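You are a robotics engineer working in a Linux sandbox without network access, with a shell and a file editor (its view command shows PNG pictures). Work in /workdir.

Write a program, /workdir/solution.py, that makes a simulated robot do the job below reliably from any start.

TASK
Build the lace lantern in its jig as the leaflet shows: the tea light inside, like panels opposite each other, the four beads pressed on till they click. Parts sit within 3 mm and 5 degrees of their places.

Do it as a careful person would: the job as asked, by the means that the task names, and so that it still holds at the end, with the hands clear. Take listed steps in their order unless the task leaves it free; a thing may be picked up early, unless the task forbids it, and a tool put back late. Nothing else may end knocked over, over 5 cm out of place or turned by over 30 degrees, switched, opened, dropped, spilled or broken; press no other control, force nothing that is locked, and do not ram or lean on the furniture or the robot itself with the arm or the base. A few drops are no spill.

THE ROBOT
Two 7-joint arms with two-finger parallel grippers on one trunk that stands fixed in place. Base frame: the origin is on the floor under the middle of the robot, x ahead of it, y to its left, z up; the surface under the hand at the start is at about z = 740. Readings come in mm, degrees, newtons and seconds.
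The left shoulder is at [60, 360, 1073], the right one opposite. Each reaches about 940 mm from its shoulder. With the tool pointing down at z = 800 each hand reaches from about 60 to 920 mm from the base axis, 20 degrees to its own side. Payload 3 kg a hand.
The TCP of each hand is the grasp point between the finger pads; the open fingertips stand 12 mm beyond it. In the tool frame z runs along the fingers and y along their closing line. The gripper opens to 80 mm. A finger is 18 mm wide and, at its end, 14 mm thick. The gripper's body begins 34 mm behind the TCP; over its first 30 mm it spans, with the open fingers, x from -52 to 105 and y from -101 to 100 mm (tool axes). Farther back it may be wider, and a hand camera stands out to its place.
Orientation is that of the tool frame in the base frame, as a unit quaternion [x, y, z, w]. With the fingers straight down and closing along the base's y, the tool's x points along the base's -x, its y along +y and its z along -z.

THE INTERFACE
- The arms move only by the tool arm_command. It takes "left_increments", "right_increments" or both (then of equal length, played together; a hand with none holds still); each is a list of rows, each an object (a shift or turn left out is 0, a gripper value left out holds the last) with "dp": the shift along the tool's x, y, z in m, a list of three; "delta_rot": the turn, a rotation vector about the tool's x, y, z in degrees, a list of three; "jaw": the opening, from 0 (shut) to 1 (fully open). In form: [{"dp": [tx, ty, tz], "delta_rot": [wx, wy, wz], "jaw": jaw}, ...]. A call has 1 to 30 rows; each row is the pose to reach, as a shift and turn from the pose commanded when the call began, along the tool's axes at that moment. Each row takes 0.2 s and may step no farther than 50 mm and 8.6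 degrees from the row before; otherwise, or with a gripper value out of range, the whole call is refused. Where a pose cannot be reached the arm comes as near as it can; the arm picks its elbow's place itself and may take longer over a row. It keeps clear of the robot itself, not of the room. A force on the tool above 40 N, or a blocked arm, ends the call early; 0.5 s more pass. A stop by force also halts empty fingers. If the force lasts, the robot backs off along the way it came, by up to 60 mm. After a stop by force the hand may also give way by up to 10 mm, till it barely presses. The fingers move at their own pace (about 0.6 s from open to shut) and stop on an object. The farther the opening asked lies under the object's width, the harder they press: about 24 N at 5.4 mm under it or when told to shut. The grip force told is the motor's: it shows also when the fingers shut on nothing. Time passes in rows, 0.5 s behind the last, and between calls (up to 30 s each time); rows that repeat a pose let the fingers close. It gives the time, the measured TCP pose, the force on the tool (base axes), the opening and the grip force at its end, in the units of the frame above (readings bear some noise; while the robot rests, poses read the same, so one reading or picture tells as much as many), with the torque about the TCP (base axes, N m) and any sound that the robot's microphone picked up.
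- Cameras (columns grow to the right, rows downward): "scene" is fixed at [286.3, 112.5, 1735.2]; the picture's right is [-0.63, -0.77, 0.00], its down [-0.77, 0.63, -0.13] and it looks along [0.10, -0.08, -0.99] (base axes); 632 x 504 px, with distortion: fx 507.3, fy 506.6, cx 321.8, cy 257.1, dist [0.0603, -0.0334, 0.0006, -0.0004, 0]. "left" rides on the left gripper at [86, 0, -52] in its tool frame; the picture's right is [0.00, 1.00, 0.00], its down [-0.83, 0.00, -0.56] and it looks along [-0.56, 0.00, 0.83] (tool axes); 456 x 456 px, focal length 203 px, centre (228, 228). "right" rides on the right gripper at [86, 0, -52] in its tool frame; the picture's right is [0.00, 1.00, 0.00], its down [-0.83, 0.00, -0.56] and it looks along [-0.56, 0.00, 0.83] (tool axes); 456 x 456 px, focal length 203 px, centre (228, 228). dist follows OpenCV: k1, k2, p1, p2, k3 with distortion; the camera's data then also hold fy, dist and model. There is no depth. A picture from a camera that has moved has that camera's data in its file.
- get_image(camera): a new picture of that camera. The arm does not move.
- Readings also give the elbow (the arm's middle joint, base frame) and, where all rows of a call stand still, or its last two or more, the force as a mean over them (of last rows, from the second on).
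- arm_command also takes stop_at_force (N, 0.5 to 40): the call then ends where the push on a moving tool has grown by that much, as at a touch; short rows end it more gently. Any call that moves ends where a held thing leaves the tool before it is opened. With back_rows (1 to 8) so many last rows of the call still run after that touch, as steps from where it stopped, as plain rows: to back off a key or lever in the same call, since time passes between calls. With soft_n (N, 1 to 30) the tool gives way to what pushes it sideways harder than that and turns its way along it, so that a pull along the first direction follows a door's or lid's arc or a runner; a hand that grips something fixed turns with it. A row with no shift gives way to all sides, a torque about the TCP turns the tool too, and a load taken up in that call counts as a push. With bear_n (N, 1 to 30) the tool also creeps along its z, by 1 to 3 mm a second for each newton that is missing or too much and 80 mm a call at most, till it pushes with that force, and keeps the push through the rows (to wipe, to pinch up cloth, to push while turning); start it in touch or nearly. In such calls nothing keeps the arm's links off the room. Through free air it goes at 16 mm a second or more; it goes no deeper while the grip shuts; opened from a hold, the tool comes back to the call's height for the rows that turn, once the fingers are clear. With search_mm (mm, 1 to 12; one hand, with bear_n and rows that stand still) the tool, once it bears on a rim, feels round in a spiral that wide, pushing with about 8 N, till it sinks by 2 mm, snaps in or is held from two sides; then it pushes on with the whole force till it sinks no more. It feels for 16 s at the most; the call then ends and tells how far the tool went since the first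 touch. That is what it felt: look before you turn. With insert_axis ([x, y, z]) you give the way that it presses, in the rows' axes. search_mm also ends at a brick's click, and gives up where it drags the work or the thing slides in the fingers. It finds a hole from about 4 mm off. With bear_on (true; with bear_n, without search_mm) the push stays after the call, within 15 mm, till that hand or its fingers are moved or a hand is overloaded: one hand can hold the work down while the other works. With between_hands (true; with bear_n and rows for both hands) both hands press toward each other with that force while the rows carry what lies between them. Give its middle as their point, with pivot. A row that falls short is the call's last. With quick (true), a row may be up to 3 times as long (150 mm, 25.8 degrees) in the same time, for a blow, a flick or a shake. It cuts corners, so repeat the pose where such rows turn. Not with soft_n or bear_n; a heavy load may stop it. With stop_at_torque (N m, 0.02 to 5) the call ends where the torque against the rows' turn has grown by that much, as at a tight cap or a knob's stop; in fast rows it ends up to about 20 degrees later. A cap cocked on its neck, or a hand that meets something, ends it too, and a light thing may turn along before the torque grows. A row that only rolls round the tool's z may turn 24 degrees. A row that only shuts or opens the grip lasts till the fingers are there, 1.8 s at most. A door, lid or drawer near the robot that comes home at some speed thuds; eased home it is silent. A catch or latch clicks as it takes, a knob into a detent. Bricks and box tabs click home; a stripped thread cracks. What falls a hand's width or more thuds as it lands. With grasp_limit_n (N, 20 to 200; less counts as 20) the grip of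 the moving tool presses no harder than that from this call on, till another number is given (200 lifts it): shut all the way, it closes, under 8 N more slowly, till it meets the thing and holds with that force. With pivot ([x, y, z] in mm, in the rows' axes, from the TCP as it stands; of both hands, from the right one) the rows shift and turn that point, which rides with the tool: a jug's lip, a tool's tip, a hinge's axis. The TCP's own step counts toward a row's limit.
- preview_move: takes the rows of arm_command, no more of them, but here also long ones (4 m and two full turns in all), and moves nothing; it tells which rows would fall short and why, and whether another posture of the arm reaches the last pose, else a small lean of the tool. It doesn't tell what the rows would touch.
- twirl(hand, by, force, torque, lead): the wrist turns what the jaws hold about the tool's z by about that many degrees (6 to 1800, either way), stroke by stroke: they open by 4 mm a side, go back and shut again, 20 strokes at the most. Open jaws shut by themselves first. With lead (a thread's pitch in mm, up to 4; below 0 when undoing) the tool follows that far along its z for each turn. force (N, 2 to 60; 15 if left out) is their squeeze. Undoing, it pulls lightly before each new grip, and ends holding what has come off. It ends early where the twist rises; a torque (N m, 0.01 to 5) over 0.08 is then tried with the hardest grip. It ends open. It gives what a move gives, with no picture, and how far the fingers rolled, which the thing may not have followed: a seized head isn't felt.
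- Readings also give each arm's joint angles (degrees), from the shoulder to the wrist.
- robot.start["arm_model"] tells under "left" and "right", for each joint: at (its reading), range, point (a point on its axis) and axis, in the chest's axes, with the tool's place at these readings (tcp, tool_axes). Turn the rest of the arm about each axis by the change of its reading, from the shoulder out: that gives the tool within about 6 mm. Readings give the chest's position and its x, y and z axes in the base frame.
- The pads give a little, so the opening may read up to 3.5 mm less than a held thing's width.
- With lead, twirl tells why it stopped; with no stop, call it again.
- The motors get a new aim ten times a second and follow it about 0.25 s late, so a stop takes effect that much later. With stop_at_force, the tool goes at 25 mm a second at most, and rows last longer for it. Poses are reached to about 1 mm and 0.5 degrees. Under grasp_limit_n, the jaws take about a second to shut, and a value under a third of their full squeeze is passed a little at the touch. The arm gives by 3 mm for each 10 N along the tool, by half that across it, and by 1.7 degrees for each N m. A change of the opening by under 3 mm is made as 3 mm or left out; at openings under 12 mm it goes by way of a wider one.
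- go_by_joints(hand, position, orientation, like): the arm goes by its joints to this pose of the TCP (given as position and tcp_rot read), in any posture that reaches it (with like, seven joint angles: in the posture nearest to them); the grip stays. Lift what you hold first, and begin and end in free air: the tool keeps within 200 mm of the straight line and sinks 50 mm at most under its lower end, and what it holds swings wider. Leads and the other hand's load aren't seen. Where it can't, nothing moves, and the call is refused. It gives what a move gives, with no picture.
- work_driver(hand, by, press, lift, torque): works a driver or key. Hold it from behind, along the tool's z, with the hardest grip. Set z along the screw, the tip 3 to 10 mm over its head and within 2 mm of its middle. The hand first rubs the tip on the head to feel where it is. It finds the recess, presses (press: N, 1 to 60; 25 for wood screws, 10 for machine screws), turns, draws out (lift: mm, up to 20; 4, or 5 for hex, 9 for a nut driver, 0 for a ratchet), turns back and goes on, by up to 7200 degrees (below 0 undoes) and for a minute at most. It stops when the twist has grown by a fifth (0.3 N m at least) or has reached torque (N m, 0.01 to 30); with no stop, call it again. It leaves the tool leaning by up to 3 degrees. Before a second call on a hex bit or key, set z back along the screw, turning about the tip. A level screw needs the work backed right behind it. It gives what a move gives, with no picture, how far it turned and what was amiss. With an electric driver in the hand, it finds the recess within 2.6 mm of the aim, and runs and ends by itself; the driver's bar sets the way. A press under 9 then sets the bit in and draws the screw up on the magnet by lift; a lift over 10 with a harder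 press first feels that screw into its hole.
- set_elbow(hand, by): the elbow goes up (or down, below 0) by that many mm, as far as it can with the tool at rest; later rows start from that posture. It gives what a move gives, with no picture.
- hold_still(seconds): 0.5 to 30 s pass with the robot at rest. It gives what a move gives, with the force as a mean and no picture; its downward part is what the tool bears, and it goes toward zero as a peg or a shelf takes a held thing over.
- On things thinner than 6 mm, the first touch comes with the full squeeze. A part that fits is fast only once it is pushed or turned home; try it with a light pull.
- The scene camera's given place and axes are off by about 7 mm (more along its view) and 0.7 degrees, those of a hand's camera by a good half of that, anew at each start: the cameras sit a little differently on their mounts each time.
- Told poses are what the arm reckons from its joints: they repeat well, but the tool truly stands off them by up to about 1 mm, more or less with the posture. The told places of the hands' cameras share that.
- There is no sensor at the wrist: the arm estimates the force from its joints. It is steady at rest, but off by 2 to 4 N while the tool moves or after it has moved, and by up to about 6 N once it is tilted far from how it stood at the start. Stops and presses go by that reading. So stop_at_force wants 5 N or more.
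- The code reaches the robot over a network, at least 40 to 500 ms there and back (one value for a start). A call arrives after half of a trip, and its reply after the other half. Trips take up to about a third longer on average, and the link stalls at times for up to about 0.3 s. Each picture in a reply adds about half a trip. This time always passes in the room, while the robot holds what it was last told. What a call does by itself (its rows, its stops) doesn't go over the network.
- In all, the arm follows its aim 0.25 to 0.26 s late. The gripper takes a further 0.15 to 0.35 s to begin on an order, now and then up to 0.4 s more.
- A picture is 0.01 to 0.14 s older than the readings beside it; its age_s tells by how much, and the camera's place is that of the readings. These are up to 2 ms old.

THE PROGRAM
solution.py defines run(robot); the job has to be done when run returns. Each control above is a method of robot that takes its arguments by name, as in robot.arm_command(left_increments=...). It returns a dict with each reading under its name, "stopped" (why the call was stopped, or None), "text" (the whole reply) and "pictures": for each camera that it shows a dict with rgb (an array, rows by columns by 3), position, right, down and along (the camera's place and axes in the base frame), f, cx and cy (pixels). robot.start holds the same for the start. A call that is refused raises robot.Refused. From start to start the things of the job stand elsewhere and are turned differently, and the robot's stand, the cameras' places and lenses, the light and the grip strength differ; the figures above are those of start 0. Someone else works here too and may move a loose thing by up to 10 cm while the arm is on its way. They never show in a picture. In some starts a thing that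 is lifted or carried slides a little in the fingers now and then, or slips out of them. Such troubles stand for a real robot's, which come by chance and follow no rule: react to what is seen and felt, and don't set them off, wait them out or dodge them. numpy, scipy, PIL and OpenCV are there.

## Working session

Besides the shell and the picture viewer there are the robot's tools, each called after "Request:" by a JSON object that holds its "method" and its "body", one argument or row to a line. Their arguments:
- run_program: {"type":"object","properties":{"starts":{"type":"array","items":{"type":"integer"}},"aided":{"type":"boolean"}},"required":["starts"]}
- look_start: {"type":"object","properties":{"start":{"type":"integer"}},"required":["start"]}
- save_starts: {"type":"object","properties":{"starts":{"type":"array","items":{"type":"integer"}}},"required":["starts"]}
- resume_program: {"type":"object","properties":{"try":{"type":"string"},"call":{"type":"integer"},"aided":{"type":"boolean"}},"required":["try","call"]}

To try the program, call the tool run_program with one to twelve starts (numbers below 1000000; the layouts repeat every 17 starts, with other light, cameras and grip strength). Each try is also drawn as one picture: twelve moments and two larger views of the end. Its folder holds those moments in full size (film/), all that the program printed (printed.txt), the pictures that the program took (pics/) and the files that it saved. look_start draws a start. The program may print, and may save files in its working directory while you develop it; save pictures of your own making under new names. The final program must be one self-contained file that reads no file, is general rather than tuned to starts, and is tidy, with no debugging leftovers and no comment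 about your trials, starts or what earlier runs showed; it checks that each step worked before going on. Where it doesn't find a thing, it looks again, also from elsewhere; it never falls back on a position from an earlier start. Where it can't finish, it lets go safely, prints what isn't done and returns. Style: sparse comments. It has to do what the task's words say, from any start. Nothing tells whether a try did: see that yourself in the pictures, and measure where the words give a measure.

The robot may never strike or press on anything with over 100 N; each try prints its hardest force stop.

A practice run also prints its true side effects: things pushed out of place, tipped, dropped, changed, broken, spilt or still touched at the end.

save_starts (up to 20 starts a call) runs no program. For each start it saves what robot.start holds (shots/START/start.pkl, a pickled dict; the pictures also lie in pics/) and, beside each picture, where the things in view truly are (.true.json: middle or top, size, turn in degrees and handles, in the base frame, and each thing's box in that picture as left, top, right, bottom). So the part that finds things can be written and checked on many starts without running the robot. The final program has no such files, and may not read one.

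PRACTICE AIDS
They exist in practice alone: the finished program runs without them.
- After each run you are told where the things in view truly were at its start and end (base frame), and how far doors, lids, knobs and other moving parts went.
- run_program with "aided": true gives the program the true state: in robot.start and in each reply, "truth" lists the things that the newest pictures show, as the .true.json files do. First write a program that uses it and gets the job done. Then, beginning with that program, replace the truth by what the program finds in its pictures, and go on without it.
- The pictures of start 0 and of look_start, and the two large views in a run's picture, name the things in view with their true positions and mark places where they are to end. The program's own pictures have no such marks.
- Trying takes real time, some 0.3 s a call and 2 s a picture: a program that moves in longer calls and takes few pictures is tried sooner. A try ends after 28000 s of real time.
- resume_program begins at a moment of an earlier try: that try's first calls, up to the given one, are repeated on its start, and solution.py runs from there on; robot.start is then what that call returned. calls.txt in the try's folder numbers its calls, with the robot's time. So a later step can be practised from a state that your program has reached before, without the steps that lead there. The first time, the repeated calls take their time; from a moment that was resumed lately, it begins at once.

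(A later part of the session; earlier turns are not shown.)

```bash
cd /workdir && ls && wc -l src/*.py
```

```text
build.py
built.py
cal0.py
cal11.pkl
calls.py
dev.py
e1.py
e2.py
ed.py
lg.py
lib0.py
mock.py
mont.py
o1.txt
o2.txt
old_collect.py
p.out
pics
runs
shim.py
shots
solution.py
src
src_v1
src_v2
src_v3
src_v4
src_v5
start0
t1.py
t10.py
t11.py
t12.py
t13.py
t14.py
t15.py
t16.py
t17.py
t2.py
t20.py
t21.py
t3.py
t30.py
t4.py
t5.py
t6.py
t7.py
t8.py
t9.py
t_cal.py
t_col.py
t_shape.py
v
vl.py
x1.py
x_drop.py
x_exp.py
x_restore.py
  266 src/a_geo.py
  280 src/b_see.py
  162 src/c_find.py
  282 src/d_arm.py
  377 src/e_kit.py
  477 src/f_job.py
 1844 total
```

```bash
cd /workdir && cat src/a_geo.py src/b_see.py
```

```text
"""Builds the lace lantern in its jig, in the order of the leaflet.

The hand cameras are calibrated on the lantern's base. Every part is found by matching a model of its
edges to the pictures, is measured again in the fingers, and is checked in its place.
Lengths are in mm and angles in degrees. Poses are 4x4 matrices in the kit frame, whose origin is the
middle of the base's top face.
"""
import collections
import contextlib
import functools
import itertools

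import cv2
import numpy as np
from numpy.linalg import inv, norm
from scipy.spatial import KDTree
from scipy.spatial.transform import Rotation

cv2.setNumThreads(1)

SURFACE_HEIGHT = 740.0
MAT_Z, TABLE_Z = -18.0, -26.0
SOCKET, POST_TOP, PIN_TOP, FRAME_TOP = 42.0, 98.0, 115.0, 106.0
UP = np.array([0.0, 0.0, 1.0])
NOTHING = np.zeros((0, 4, 4))


# Geometry

def twist(vector):
    """Poses from rows of a shift and a rotation vector."""
    vector = np.array(vector, float)
    flat = vector.reshape(-1, 6)
    poses = np.tile(np.eye(4), (len(flat), 1, 1))
    poses[:, :3, :3] = Rotation.from_rotvec(flat[:, 3:], degrees=True).as_matrix()
    poses[:, :3, 3] = flat[:, :3]
    return poses.reshape(vector.shape[:-1] + (4, 4))


def untwist(pose):
    return np.r_[pose[:3, 3], Rotation.from_matrix(pose[:3, :3]).as_rotvec(degrees=True)]


def at(x=0.0, y=0.0, z=0.0, yaw=0.0, pitch=0.0, roll=0.0):
    pose = np.eye(4)
    pose[:3, :3] = Rotation.from_euler('ZYX', [yaw, pitch, roll], degrees=True).as_matrix()
    pose[:3, 3] = x, y, z
    return pose


def tool_pose(position, yaw=0.0, lean=0.0):
    """Fingers down; at yaw 0 the camera is on the robot's side, and a lean swings the fingers away from it."""
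    return at(*position, yaw, 180.0 - lean)


def apart(one, other):
    return norm(untwist(inv(one) @ other))


def raised(pose, heights):
    return twist(np.outer(heights, [0, 0, 1, 0, 0, 0])) @ pose


def placed(pose, points):
    shift = pose[:3, 3] if pose.ndim == 2 else pose[:, None, :3, 3]
    return np.asarray(points, float) @ np.swapaxes(pose[..., :3, :3], -1, -2) + shift


def unit(vectors):
    return vectors / np.maximum(norm(vectors, axis=-1, keepdims=True), 1e-9)


def grid(*axes):
    return np.stack(np.meshgrid(*axes, indexing='ij'), -1).reshape(-1, len(axes)).astype(float)


def box(x0, x1, y0, y1, z0, z1):
    """A box as the affine map of the cube from -1 to 1."""
    return at((x0 + x1) / 2, (y0 + y1) / 2, (z0 + z1) / 2) @ np.diag([(x1 - x0) / 2, (y1 - y0) / 2, (z1 - z0) / 2, 1])


def column(half, z0, z1):
    return box(-half, half, -half, half, z0, z1)


def grown(boxes, margin):
    boxes = np.array(boxes)
    boxes[..., :3, :3] *= 1 + margin / norm(boxes[..., :3, :3], axis=-2, keepdims=True)
    return boxes


def unpacked(boxes):
    """Middles, unit axes, half sizes and half extents along the frame's axes, with the boxes along the last axis."""
    boxes = np.ascontiguousarray(boxes.reshape(-1, 4, 4)[:, :3].transpose(1, 2, 0), np.float32)
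    halves = norm(boxes[:, :3], axis=0)
    return boxes[:, 3], boxes[:, :3] / halves, halves, np.abs(boxes[:, :3]).sum(1)


def separation(offsets, axes_a, halves_a, axes_b, halves_b):
    """For pairs of boxes, the widest gap along any of their separating axes."""
    turn = (axes_a[:, :, None] * axes_b[:, None]).sum(0)
    shift, size = (axes_a * offsets[:, None]).sum(0), np.abs(turn)
    faces_a = np.abs(shift) - halves_a - (size * halves_b).sum(1)
    faces_b = np.abs((turn * shift[:, None]).sum(0)) - halves_b - (size * halves_a[:, None]).sum(0)
    i, j = [1, 2, 0], [2, 0, 1]
    edges = (np.abs(shift[j, None] * turn[i] - shift[i, None] * turn[j]) - halves_a[i, None] * size[j]
             - halves_a[j, None] * size[i] - halves_b[i] * size[:, j] - halves_b[j] * size[:, i])
    edges = np.where(size < 0.9999, edges / np.sqrt(np.maximum(1 - turn ** 2, 1e-4)), -np.inf)
    return np.maximum(np.maximum(faces_a, faces_b).max(0), edges.max((0, 1)))


def clearance(bodies, obstacles, limit=20.0):
    """For each body, a set of boxes, the least gap to the obstacles; below 0 where they overlap."""
    if len(bodies) > 300:
        return np.concatenate([clearance(bodies[k:k + 300], obstacles, limit) for k in range(0, len(bodies), 300)])
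    result = np.full(len(bodies), limit, np.float32)
    middles, axes, halves, extents = unpacked(bodies)
    centres, other_axes, other_halves, other_extents = unpacked(obstacles)
    near = np.ones((len(obstacles), middles.shape[1]), bool)
    for k in range(3):
        near &= middles[k] - extents[k] < (centres[k] + other_extents[k] + limit)[:, None]
        near &= middles[k] + extents[k] > (centres[k] - other_extents[k] - limit)[:, None]
    b, a = np.nonzero(near)
    gaps = separation(centres.take(b, -1) - middles.take(a, -1), axes.take(a, -1), halves.take(a, -1),
                      other_axes.take(b, -1), other_halves.take(b, -1))
    np.minimum.at(result, a // bodies.shape[1], gaps)
    return result.astype(float)


def first_hit(eye, rays, boxes):
    """How many ray lengths from the eye each ray enters a box."""
    nearest, rays = np.full(len(rays), np.inf, np.float32), np.ascontiguousarray(rays.T, np.float32)
    middles = np.float32(boxes[:, :3, 3] - eye)
    tangents = (middles ** 2).sum(1) - (boxes[:, :3, :3] ** 2).sum((1, 2))
    near = middles @ (rays / norm(rays, axis=0)) > np.where(tangents > 0, np.abs(tangents) ** 0.5, -np.inf)[:, None]
    for back, some in zip(np.float32(inv(boxes[near.any(1)])), map(np.flatnonzero, near[near.any(1)])):
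        start, way = np.float32(placed(back, eye))[:, None], back[:3, :3] @ rays.take(some, 1) + 1e-12
        low, high = (-1 - start) / way, (1 - start) / way
        enter, leave = np.minimum(low, high).max(0), np.maximum(low, high).min(0)
        hit = (enter > 0) & (enter < np.minimum(leave, nearest[some]))
        nearest[some[hit]] = enter[hit]
    return nearest


# Models of the parts

def rectangle(half_x, half_y=None, x=0.0, y=0.0):
    return np.array([[1, -1], [1, 1], [-1, 1], [-1, -1]]) * [half_x, half_y or half_x] + [x, y]


def circle(radius=1.0, sides=20, x=0.0, y=0.0):
    angles = np.arange(sides) * 2 * np.pi / sides
    return radius / np.cos(0.8 * np.pi / sides) * np.c_[np.cos(angles), np.sin(angles)] + [x, y]


def loft(outline, *rings, spacing=6.0):
    """Samples of the outer edges of an outline scaled at each (height, scale); a clockwise one is a hole.

    A sample holds its point, its stretch of the edge and the normals of the two faces.
    """
    corners = np.array([np.c_[outline * scale, np.full(len(outline), z)] for z, scale in rings])
    onward = np.roll(corners, -1, 1)
    walls = unit(np.cross(onward[:-1] - corners[:-1], corners[1:] - corners[:-1]))
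    caps = np.broadcast_to(UP, walls[:1].shape)
    faces = np.concatenate([-caps, walls, caps])
    edges = np.concatenate([np.stack([corners, onward, faces[1:], faces[:-1]], 2),
                            np.stack([corners[:-1], corners[1:], np.roll(walls, 1, 1), walls], 2)])
    samples = []
    for start, end, left, right in edges.reshape(-1, 4, 3):
        if np.cross(left, right) @ (end - start) > 1e-6:
            count = int(np.ceil(norm(end - start) / spacing))
            step = (end - start) / count
            samples += [[start + (k + 0.5) * step, step, left, right] for k in range(count)]
    return samples


def prism(outline, z0, z1, spacing=6.0):
    return loft(outline, (z0, 1), (z1, 1), spacing=spacing)


CORNERS = SOCKET * np.array([[1, -1], [-1, -1], [1, 1], [-1, 1]])


class Shape:
    """Edges by colour for the cameras, boxes for the planner, and the part's turns about its own axis."""

    def __init__(self, edges, boxes, core, turns, step, solid=None):
        self.colours, self.boxes, self.core, self.step = tuple(edges), np.array(boxes), np.array(core, float), step
        self.solid = grown(boxes if solid is None else solid, -0.3)
        self.tints = np.repeat(range(len(edges)), [len(group) for group in edges.values()])
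        self.points, self.stretch, self.left, self.right = np.array(sum(edges.values(), []), np.float32).transpose(1, 0, 2)
        self.sharp = (self.left * self.right).sum(1) < 0.75
        self.lots = np.random.default_rng(0).random(len(self.points))
        self.middle = (self.points.min(0) + self.points.max(0)) / 2
        self.radius = norm(self.points - self.middle, axis=1).max()
        self.turns = np.array([at(yaw=360 * k / turns) for k in range(turns)])
        self.round = turns > 4
        counts = 2 + np.int32(2 * norm(self.boxes[:, :3, :3], axis=1) / max(7, self.radius / 5))
        self.filling = np.concatenate([placed(piece, grid(*(np.linspace(-1, 1, n) for n in count)))
                                       for piece, count in zip(self.boxes, counts)])


def base_shape():
    sockets = [edge for x, y in CORNERS for edge in prism(rectangle(5.3, 5.3, x, y)[::-1], -3, 0, 4)]
    edges = prism(rectangle(60), -3, 0) + sockets + prism(circle(20)[::-1], -3, 0)
    edges = [edge for edge in edges if edge[0][2] == 0 and np.abs(edge[0][:2]).min() < 55]
    return Shape({'pale': edges}, [column(60, MAT_Z, 0)], grid([-30, 0, 30], [-30, 0, 30], [0]), 4, 10)


def post_shape():
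    side = np.array([[8, -8], [8, -1.7], [4, -1.7], [4, 1.7], [8, 1.7]])
    grooved = np.vstack([side @ at(yaw=90 * k)[:2, :2].T for k in range(4)])
    edges = prism(rectangle(5), -12, -1) + prism(grooved, 0, POST_TOP, 8)
    edges = [edge for edge in edges if edge[0][2] != -1]
    edges += loft(circle(3, 12), (POST_TOP + 2, 1), (PIN_TOP - 1.5, 1), (PIN_TOP, 0.6), spacing=4)
    boxes = [column(5, -12, 0), column(8, 0, POST_TOP), column(3, POST_TOP, PIN_TOP)]
    return Shape({'brown': edges}, boxes, grid([0], [0], [49, 5, 27, 71, 93]), 4, 4, boxes[:2])


def panel_shape(colour):
    return Shape({colour: prism(rectangle(37.4, 0.95), 0, 95.7)}, [box(-37.5, 37.5, -0.9, 0.9, 0, 96)],
                 grid([-31, 31], [0], [50, 25, 72]), 2, 4)


def frame_shape():
    edges = [edge for edge in prism(rectangle(54), 0, 8, 8) if np.abs(edge[0][:2]).min() < 50]
    edges += prism(rectangle(27)[::-1], 0, 8, 8)
    edges += [edge for x, y in CORNERS for edge in prism(circle(3.7, 8, x, y)[::-1], 0, 8)]
    return Shape({'pale': edges}, [at(yaw=90 * k) @ box(27, 54, -54, 54, 0, 8) for k in range(4)],
                 [placed(at(yaw=90 * k), [40, y, 8]) for k in range(4) for y in (-20, 20)], 4, 8)


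def light_shape():
    edges = {'pale': prism(circle(19, 24), 0, 18.3), 'amber': loft(circle(1, 12), (19, 2.7), (24.5, 4.7), (38, 0.8), spacing=3)}
    boxes = [at(yaw=45 * k) @ box(-18, 18, -7.5, 7.5, 0, 18) for k in range(4)] + [column(4.5, 18, 38)]
    return Shape(edges, boxes, grid([-10, 10], [-10, 10], [12]), 24, 5, grown(boxes, -1))


def bead_shape():
    dome = [(12.2 + 7.4 * np.sin(a), 8 * np.cos(a)) for a in np.radians([0, 27, 54, 80])]
    return Shape({'pale': loft(circle(1, 14), (0, 8), *dome)}, [column(8, 0, 19)], [[0, 0, 10]], 24, 3, [column(5, 0, 15)])


def roof_shape():
    edges = {'pink': loft(rectangle(1), (0, 26), (6, 26), (6, 31), (8, 31), (28, 12)),
             'brown': loft(circle(1, 12), (34, 8), (44.7, 8), (46.2, 6.5))}
    boxes = [column(26, 0, 6), column(31, 6, 15), column(24, 15, 22), column(17, 22, 28), column(8, 28, 46)]
    return Shape(edges, boxes, grid([-15, 15], [-15, 15], [14]), 4, 6,
                 [column(26, 0, 6), column(31, 6, 8), column(21, 8, 18), column(12, 18, 28), column(5, 28, 46)])


BASE = base_shape()
SHAPES = {'base': BASE, 'tea light': light_shape(), 'post': post_shape(), 'pink panel': panel_shape('pink'),
          'teal panel': panel_shape('teal'), 'frame': frame_shape(), 'bead': bead_shape(), 'roof': roof_shape()}


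@functools.lru_cache
def hand_boxes(opening, tip=12.0):
    """The gripper, its camera and the wrist in the tool frame."""
    half = opening / 2
    fingers = [at(yaw=turn) @ piece for piece in (box(-9, 9, half, half + 14, -6, tip),
                                                   box(-10, 10, half + 3, half + 20, -18, -6),
                                                   box(-11, 11, half + 9, half + 28, -34, -18)) for turn in (0, 180)]
    return np.array(fingers + [box(-31, 31, -101, 101, -105, -34), box(-53, -30, -24, 24, -80, -41),
                               box(68, 112, -24, 24, -84, -42), box(30, 90, -15, 15, -110, -70),
                               column(50, -170, -105), column(80, -290, -170)])


# Pictures

# Per colour: mean and spread of log(red / green) and log(blue / green), against the base's birch.
COLOURS = {'pale': ((0.01, -0.03), (0.07, 0.1)), 'brown': ((0.38, -0.46), (0.14, 0.2)),
           'pink': ((0.45, 0.19), (0.17, 0.12)), 'teal': ((-0.42, -0.04), (0.16, 0.09)),
           'amber': ((0.3, -0.8), (0.15, 0.35)), 'blue': ((-0.16, 0.14), (0.08, 0.08))}
BLUR_LEVELS = (0.8, 1.6, 3.2, 6.4)


def sample(image, pixels, how=cv2.INTER_LINEAR):
    """The image's values at pixels whose first axis holds column and row."""
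    count = pixels[0].size
    padded = np.zeros((2, count // 256 + 1, 256), np.float32)
    padded.reshape(2, -1)[:, :count] = pixels.reshape(2, -1)
    values = cv2.remap(image, *padded, how, borderMode=cv2.BORDER_REPLICATE)
    return values.reshape(-1, *image.shape[2:])[:count].reshape(pixels.shape[1:] + image.shape[2:])


class Camera:
    """Where a hand's camera is in the kit frame, and the hands that may block its sight."""

    def __init__(self, pose, hands, focal=203.0, centre=(228, 228), size=(456, 456)):
        self.pose, self.hands = pose, hands
        self.focal, self.centre, self.size = float(focal), np.float32(centre)[:, None] - 0.5, np.float32(size)[:, None]

    def local(self, points):
        """Points as three rows of the camera's coordinates."""
        return np.float32(self.pose[:3, :3].T @ (np.reshape(points, (-1, 3)) - self.pose[:3, 3]).T)

    def pixels(self, local):
        return self.centre + local[:2] * (self.focal / np.maximum(local[2], 1.0))

    def shows(self, local, pixels, margin=5):
        across, down = np.abs(pixels - self.size / 2) < self.size / 2 - margin
        return (local[2] > 20) & across & down

    def occluders(self, boxes):
        return np.concatenate([boxes, self.hands])

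    def edges(self, shape, pose, boxes):
        """The edge samples in sight: point, pixel, normal, length in pixels, and how the pixel moves across the edge."""
        to_camera = inv(self.pose) @ pose
        eye = inv(to_camera)[:3, 3]
        rays = shape.points - eye
        left, right = ((rays * normals).sum(1) < 0 for normals in (shape.left, shape.right))
        local = placed(to_camera, shape.points)
        pixels = self.pixels(local.T)
        keep = np.flatnonzero(((left != right) | (left & right & shape.sharp)) & self.shows(local.T, pixels))
        blockers = np.concatenate([shape.solid, inv(pose) @ grown(self.occluders(boxes), 0.5)])
        keep = keep[first_hit(eye, rays[keep], blockers) > 1 - 1 / norm(rays[keep], axis=1)]
        local = local[keep]
        across = np.cross(shape.stretch[keep] @ to_camera[:3, :3].T, local)
        normal, length = unit(across[:, :2]), self.focal * norm(across, axis=1) / (local ** 2).sum(1)
        gradient = np.c_[normal, -(normal * local[:, :2]).sum(1) / local[:, 2]] * self.focal / local[:, 2:]
        return placed(self.pose, local), pixels[:, keep], normal.T, length, gradient @ self.pose[:3, :3].T


class View(Camera):
    """A picture from a hand's camera."""

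    def __init__(self, picture, arm, hands):
        self.arm, self.told_hands = arm, hands
        self.number = picture.get('number')  #dbg
        self.rgb = picture['rgb'].astype(np.float32)
        self.told = at(*picture['position'])
        self.told[:3, :3] = Rotation.from_matrix(np.c_[picture['right'], picture['down'], picture['along']]).as_matrix()
        self.lever = self.told[:3, 3] - arm.told[:3, 3]
        self.maps, self.depth = {}, np.full((2, 2), 1e4, np.float32)
        super().__init__(None, None, picture['f'], (picture['cx'], picture['cy']), self.rgb.shape[1::-1])
        self.locate()

    def locate(self, own_error=(0,) * 6):
        self.own_error = twist(own_error)  #dbg
        self.pose = inv(self.arm.kit) @ at(*-self.arm.offset) @ self.told @ self.arm.mount @ twist(own_error)
        self.hands = np.concatenate([inv(arm.kit) @ hand for arm, hand in self.told_hands])

    def block(self, boxes):
        """Notes how far the camera sees past these boxes and the hands."""
        columns, rows = np.meshgrid(*(np.arange(1, length, 3, np.float32) for length in self.size[:, 0]))
        slopes = (np.array([columns.ravel(), rows.ravel()]) - self.centre) / self.focal
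        rays = np.float32(self.pose[:3, :3]) @ np.vstack([slopes, np.ones_like(slopes[0])])
        depth = first_hit(self.pose[:3, 3], rays.T, grown(self.occluders(boxes), 1.0))
        self.depth = np.minimum(depth, 1e4).reshape(rows.shape)

    def sees(self, local, pixels):
        return self.shows(local, pixels) & (local[2] < sample(self.depth, (pixels - 1) / 3, cv2.INTER_NEAREST) + 4)

    def logs(self, blur):
        return cv2.GaussianBlur(cv2.log(self.rgb + 8), (0, 0), blur)

    def chroma(self):
        red, green, blue = cv2.split(self.logs(0.8))
        return red - green, blue - green

    def likeness(self, colours, level, pixels):
        """How near the pixels come to each of the colours, up to 1."""
        if colours not in self.maps:
            chroma = self.chroma()
            distances = [sum(((layer - birch - mean) / spread) ** 2 for layer, birch, mean, spread in zip(chroma, self.arm.birch, *COLOURS[colour]))
                         for colour in colours]
            self.maps[colours] = np.uint8(255 * np.exp(-np.minimum(np.dstack(distances), 9) ** 2 / 8))
        if (colours, level) not in self.maps:
            self.maps[colours, level] = np.atleast_3d(cv2.GaussianBlur(self.maps[colours], (0, 0), BLUR_LEVELS[level] - 0.3))
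        return sample(self.maps[colours, level], pixels) / np.float32(255)

    def edginess(self, level, pixels):
        """The direction of edges as cosine and sine of the doubled angle, fading where there is none."""
        if level not in self.maps:
            logs = self.logs(BLUR_LEVELS[level])
            dx, dy = (cv2.Sobel(logs, cv2.CV_32F, k, 1 - k, ksize=1) for k in (1, 0))
            xx, yy, xy = (sum(cv2.split(product)) for product in (dx * dx, dy * dy, dx * dy))
            total = xx + yy + (0.06 / BLUR_LEVELS[level]) ** 2
            self.maps[level] = np.uint8(128.5 + 127 * np.dstack([(xx - yy) / total, 2 * xy / total]))
        return (sample(self.maps[level], pixels) - np.float32(128)) / 127


def colour_score(colour, points, views):
    """How well each set of points has a colour."""
    total, seen = np.zeros((2, len(points)))
    for view in views:
        local = view.local(points)
        pixels = view.pixels(local)
        visible = view.sees(local, pixels)
        total += (visible * view.likeness((colour,), 1, pixels)[:, 0]).reshape(points.shape[:2]).mean(1)
        seen += visible.reshape(points.shape[:2]).mean(1)
    return total / (seen + 0.3)


def outline_evidence(shape, poses, view, blur, share=1.0):
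    """Per pose, in pixels of outline: how much lies on edges that enclose the shape's colour, how much is seen, and all."""
    if len(poses) > 600:
        return np.hstack([outline_evidence(shape, poses[k:k + 600], view, blur, share) for k in range(0, len(poses), 600)])
    evidence, middles = np.zeros((3, len(poses))), view.local(placed(poses, shape.middle[None]))
    framed = view.shows(middles, view.pixels(middles), -view.focal * shape.radius / np.maximum(middles[2], 20))
    if not framed.any():
        return evidence
    some = np.flatnonzero(shape.lots < share)
    to_camera = np.float32(inv(view.pose) @ poses[framed])
    turned, shift = to_camera[:, :3, :3].swapaxes(0, 1).copy(), to_camera[:, :3, 3].T
    eyes = -(turned * shift[..., None]).sum(0)
    left, right = (eyes @ normals[some].T > (normals * shape.points)[some].sum(1) for normals in (shape.left, shape.right))
    pairs = np.flatnonzero(left != right)
    which, edge = np.divmod(pairs, len(some))
    local, (dx, dy, dz) = ((turned @ vectors[some].T).reshape(3, -1).take(pairs, 1) for vectors in (shape.points, shape.stretch))
    x, y, z = local = local + shift.take(which, 1)
    across = np.array([dy * z - dz * y, dz * x - dx * z])
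    length = np.sqrt((across ** 2).sum(0)) + 1e-6
    nx, ny = normal = across / np.where(left.take(pairs), -length, length)
    level = int(np.clip(np.log2(blur * view.focal / norm(middles[:, framed], axis=0).mean() / BLUR_LEVELS[0]) + 0.5, 0, 3))
    pixels, outward = view.pixels(local), normal * (0.7 + BLUR_LEVELS[level])
    cosine, sine = view.edginess(level, pixels).T
    agree = cosine * (nx * nx - ny * ny) + sine * 2 * nx * ny
    tint = np.arange(len(edge)) * len(shape.colours) + shape.tints[some].take(edge)
    inside, outside = (view.likeness(shape.colours, level, pixels + way * outward).take(tint) for way in (-1, 1))
    value = 0.8 * agree * (0.3 + 0.7 * inside) + 0.2 * (inside - outside)
    length *= view.focal / (x * x + y * y + z * z)
    visible = length * view.sees(local, pixels)
    evidence[:, framed] = [np.bincount(which, amount, len(eyes)) for amount in (visible * value, visible, length)]
    return evidence


def outline_score(shape, poses, views, blur, share=1.0):
    """How well the visible outline of the shape fits the pictures at each pose, up to 1."""
    if not len(poses):
        return np.zeros(0)
    total, seen, whole = sum(outline_evidence(shape, poses, view, blur, share) for view in views)
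    return total / (seen + 0.15 * whole / len(views) ** 0.5 + 1e-9)


def distinct_score(shape, poses, views, blur, share=1.0):
    """The outline score, less what a small shape would also get beside it on a long edge."""
    scores = outline_score(shape, poses, views, blur, share)
    if shape.radius > 15:
        return scores
    beside = np.array([[outline_score(shape, at(*(way * shift)) @ poses, views, blur, share) for shift in (-20, 20)]
                       for way in np.eye(3)[:2]])
    return scores - np.maximum(beside.mean(1).max(0), 0)


def support(shape, poses, views, blur):
    """Compares nearby poses: outline that fits counts for a pose, outline that does not counts against it."""
    total, seen, whole = np.stack([outline_evidence(shape, poses, view, blur) for view in views], 1)
    say = np.sqrt(np.median(whole, axis=1, keepdims=True) + 1)
    return ((total - 0.15 * seen) / say).sum(0) / say.sum()


def edge_matches(view, shape, pose, boxes, reach):
    """Visible edge points, how their pixels move across the edge, how far off the picture's edge is, and a weight."""
    points, pixels, normal, length, gradient = view.edges(shape, pose, boxes)
    steps = np.arange(-reach - 1, reach + 1.01, 0.5)
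    line, along = pixels[..., None] + steps * normal[..., None], np.array([normal[1], -normal[0]])[..., None]
    profile = sum(sample(view.rgb, line + k * along, cv2.INTER_CUBIC) for k in (-0.8, 0, 0.8)) / 3
    slope = norm(profile[:, 2:] - profile[:, :-2], axis=-1)
    before, here, after = slope[:, :-2], slope[:, 1:-1], slope[:, 2:]
    peaks = np.where((here >= before) & (here >= after), here, 0)
    best = np.arange(len(points)), np.argmax(np.sqrt(peaks) * np.exp(-(steps[2:-2] / reach) ** 2), 1)
    offset = steps[2:-2][best[1]] + 0.25 * (before - after)[best] / np.minimum((before - 2 * here + after)[best], -1e-6)
    contrast = peaks[best] / (0.1 * profile.mean((1, 2)) + 4)
    weight = contrast ** 2 / (contrast ** 2 + 1) * np.minimum(length / 4, 1.5)
    return points, gradient, offset, weight * 60 / (60 + weight.sum())


def jacobian(frame, points, gradient):
    """How the offsets change as the points shift along and turn about the axes of a frame."""
    gradient = gradient @ frame[:3, :3]
    return np.c_[gradient, np.radians(np.cross(placed(inv(frame), points), gradient))]


def robust_step(slopes, offset, weight, sofar, spread, reach):
    step, prior = np.zeros(len(spread)), 1 / np.square(spread)
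    for scale in (2, 1, 0.5, 0.25, 0.25):
        weighted = 3 * slopes.T * weight / (1 + ((offset - slopes @ step) / (scale * reach)) ** 2)
        step = np.linalg.solve(weighted @ slopes + np.diag(prior), weighted @ offset - prior * sofar)
    return step


def fit(shape, pose, views, boxes, spread, about=None, reaches=(2.5, 2, 1.5)):
    """Moves a pose onto the pictures' edges; spread is how far it may be off, in the frame `about`."""
    about = at(*placed(pose, shape.middle)) if about is None else about
    change = np.zeros(6)
    for reach in reaches:
        frame = about @ twist(change)
        matches = [edge_matches(view, shape, frame @ inv(about) @ pose, boxes, reach) for view in views]
        points, gradient, offset, weight = map(np.concatenate, zip(*matches))
        change += robust_step(jacobian(frame, points, gradient), offset, weight, change, spread, reach)
    return about @ twist(change) @ inv(about) @ pose


def anchor(view, boxes):
    """Takes out what is left of a picture's pose error, by the base in it."""
    change = np.zeros(6)
    for reach in (2, 1.5):
        points, gradient, offset, weight = edge_matches(view, BASE, np.eye(4), boxes, reach)
        change += robust_step(-jacobian(view.pose, points, gradient), offset, weight, change, [0.5] * 3 + [0.02] * 3, reach)
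        view.locate(change)


def calibrate(arm, views):
    """Fits the base's pose, as this arm reckons it, together with the seat of the arm's camera."""
    axes = np.concatenate([np.c_[np.eye(3), view.told[:3, :3]] for view in views])
    arm.offset = np.linalg.lstsq(axes, np.concatenate([view.lever for view in views]), rcond=None)[0][:3]
    for view in views:
        view.locate()
        view.block(NOTHING)
    seen_at = [climb(BASE, np.eye(4), [view], [5, 5, 3, 0, 0, 1], (8, 8, 5, 3, 2)) for view in views]
    kit, change = arm.kit, np.r_[np.zeros(6), untwist(arm.mount)]
    for reach in (4, 3, 2, 1.5, 1.5):
        rows = []
        for view, pose in zip(views, seen_at):
            points, gradient, offset, weight = edge_matches(view, BASE, pose, NOTHING, reach)
            offset += ((points - placed(inv(pose), points)) * gradient).sum(1)
            slopes = np.c_[jacobian(np.eye(4), points, gradient), -jacobian(view.pose, points, gradient)]
            rows.append((slopes, offset, weight))
        spread = [20, 20, 20, 0.02, 0.02, 5] + [5] * 3 + [0.6] * 3
        change += robust_step(*map(np.concatenate, zip(*rows)), change, spread, reach)
        arm.kit, arm.mount = kit @ twist(change[:6]), twist(change[6:])
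        seen_at = [np.eye(4)] * len(views)
        for view in views:
            view.locate()
    samples = [sample(np.dstack(view.chroma()), view.pixels(view.local(BASE.core))) for view in views]
    arm.birch = np.median(samples, (0, 1))
    for view in views:
        view.maps.clear()
        anchor(view, NOTHING)


def climb(shape, pose, views, spread, blurs, about=None):
    """Random search round a pose for the best outline, on ever finer blurs."""
    random, spread = np.random.default_rng(0), np.array(spread, float)
    for blur in blurs:
        frame = at(*placed(pose, shape.middle)) if about is None else about
        draws = random.normal(size=(60, 6)) * (spread > 0)
        draws = np.r_[draws, -draws]
        changes = draws * spread * blur / blurs[0]
        scores = support(shape, frame @ twist(changes) @ inv(frame) @ pose, views, blur)
        best = np.argsort(scores - 0.002 * (draws ** 2).sum(1))[-6:]
        pose = frame @ twist(changes[best].mean(0)) @ inv(frame) @ pose
    return pose
```

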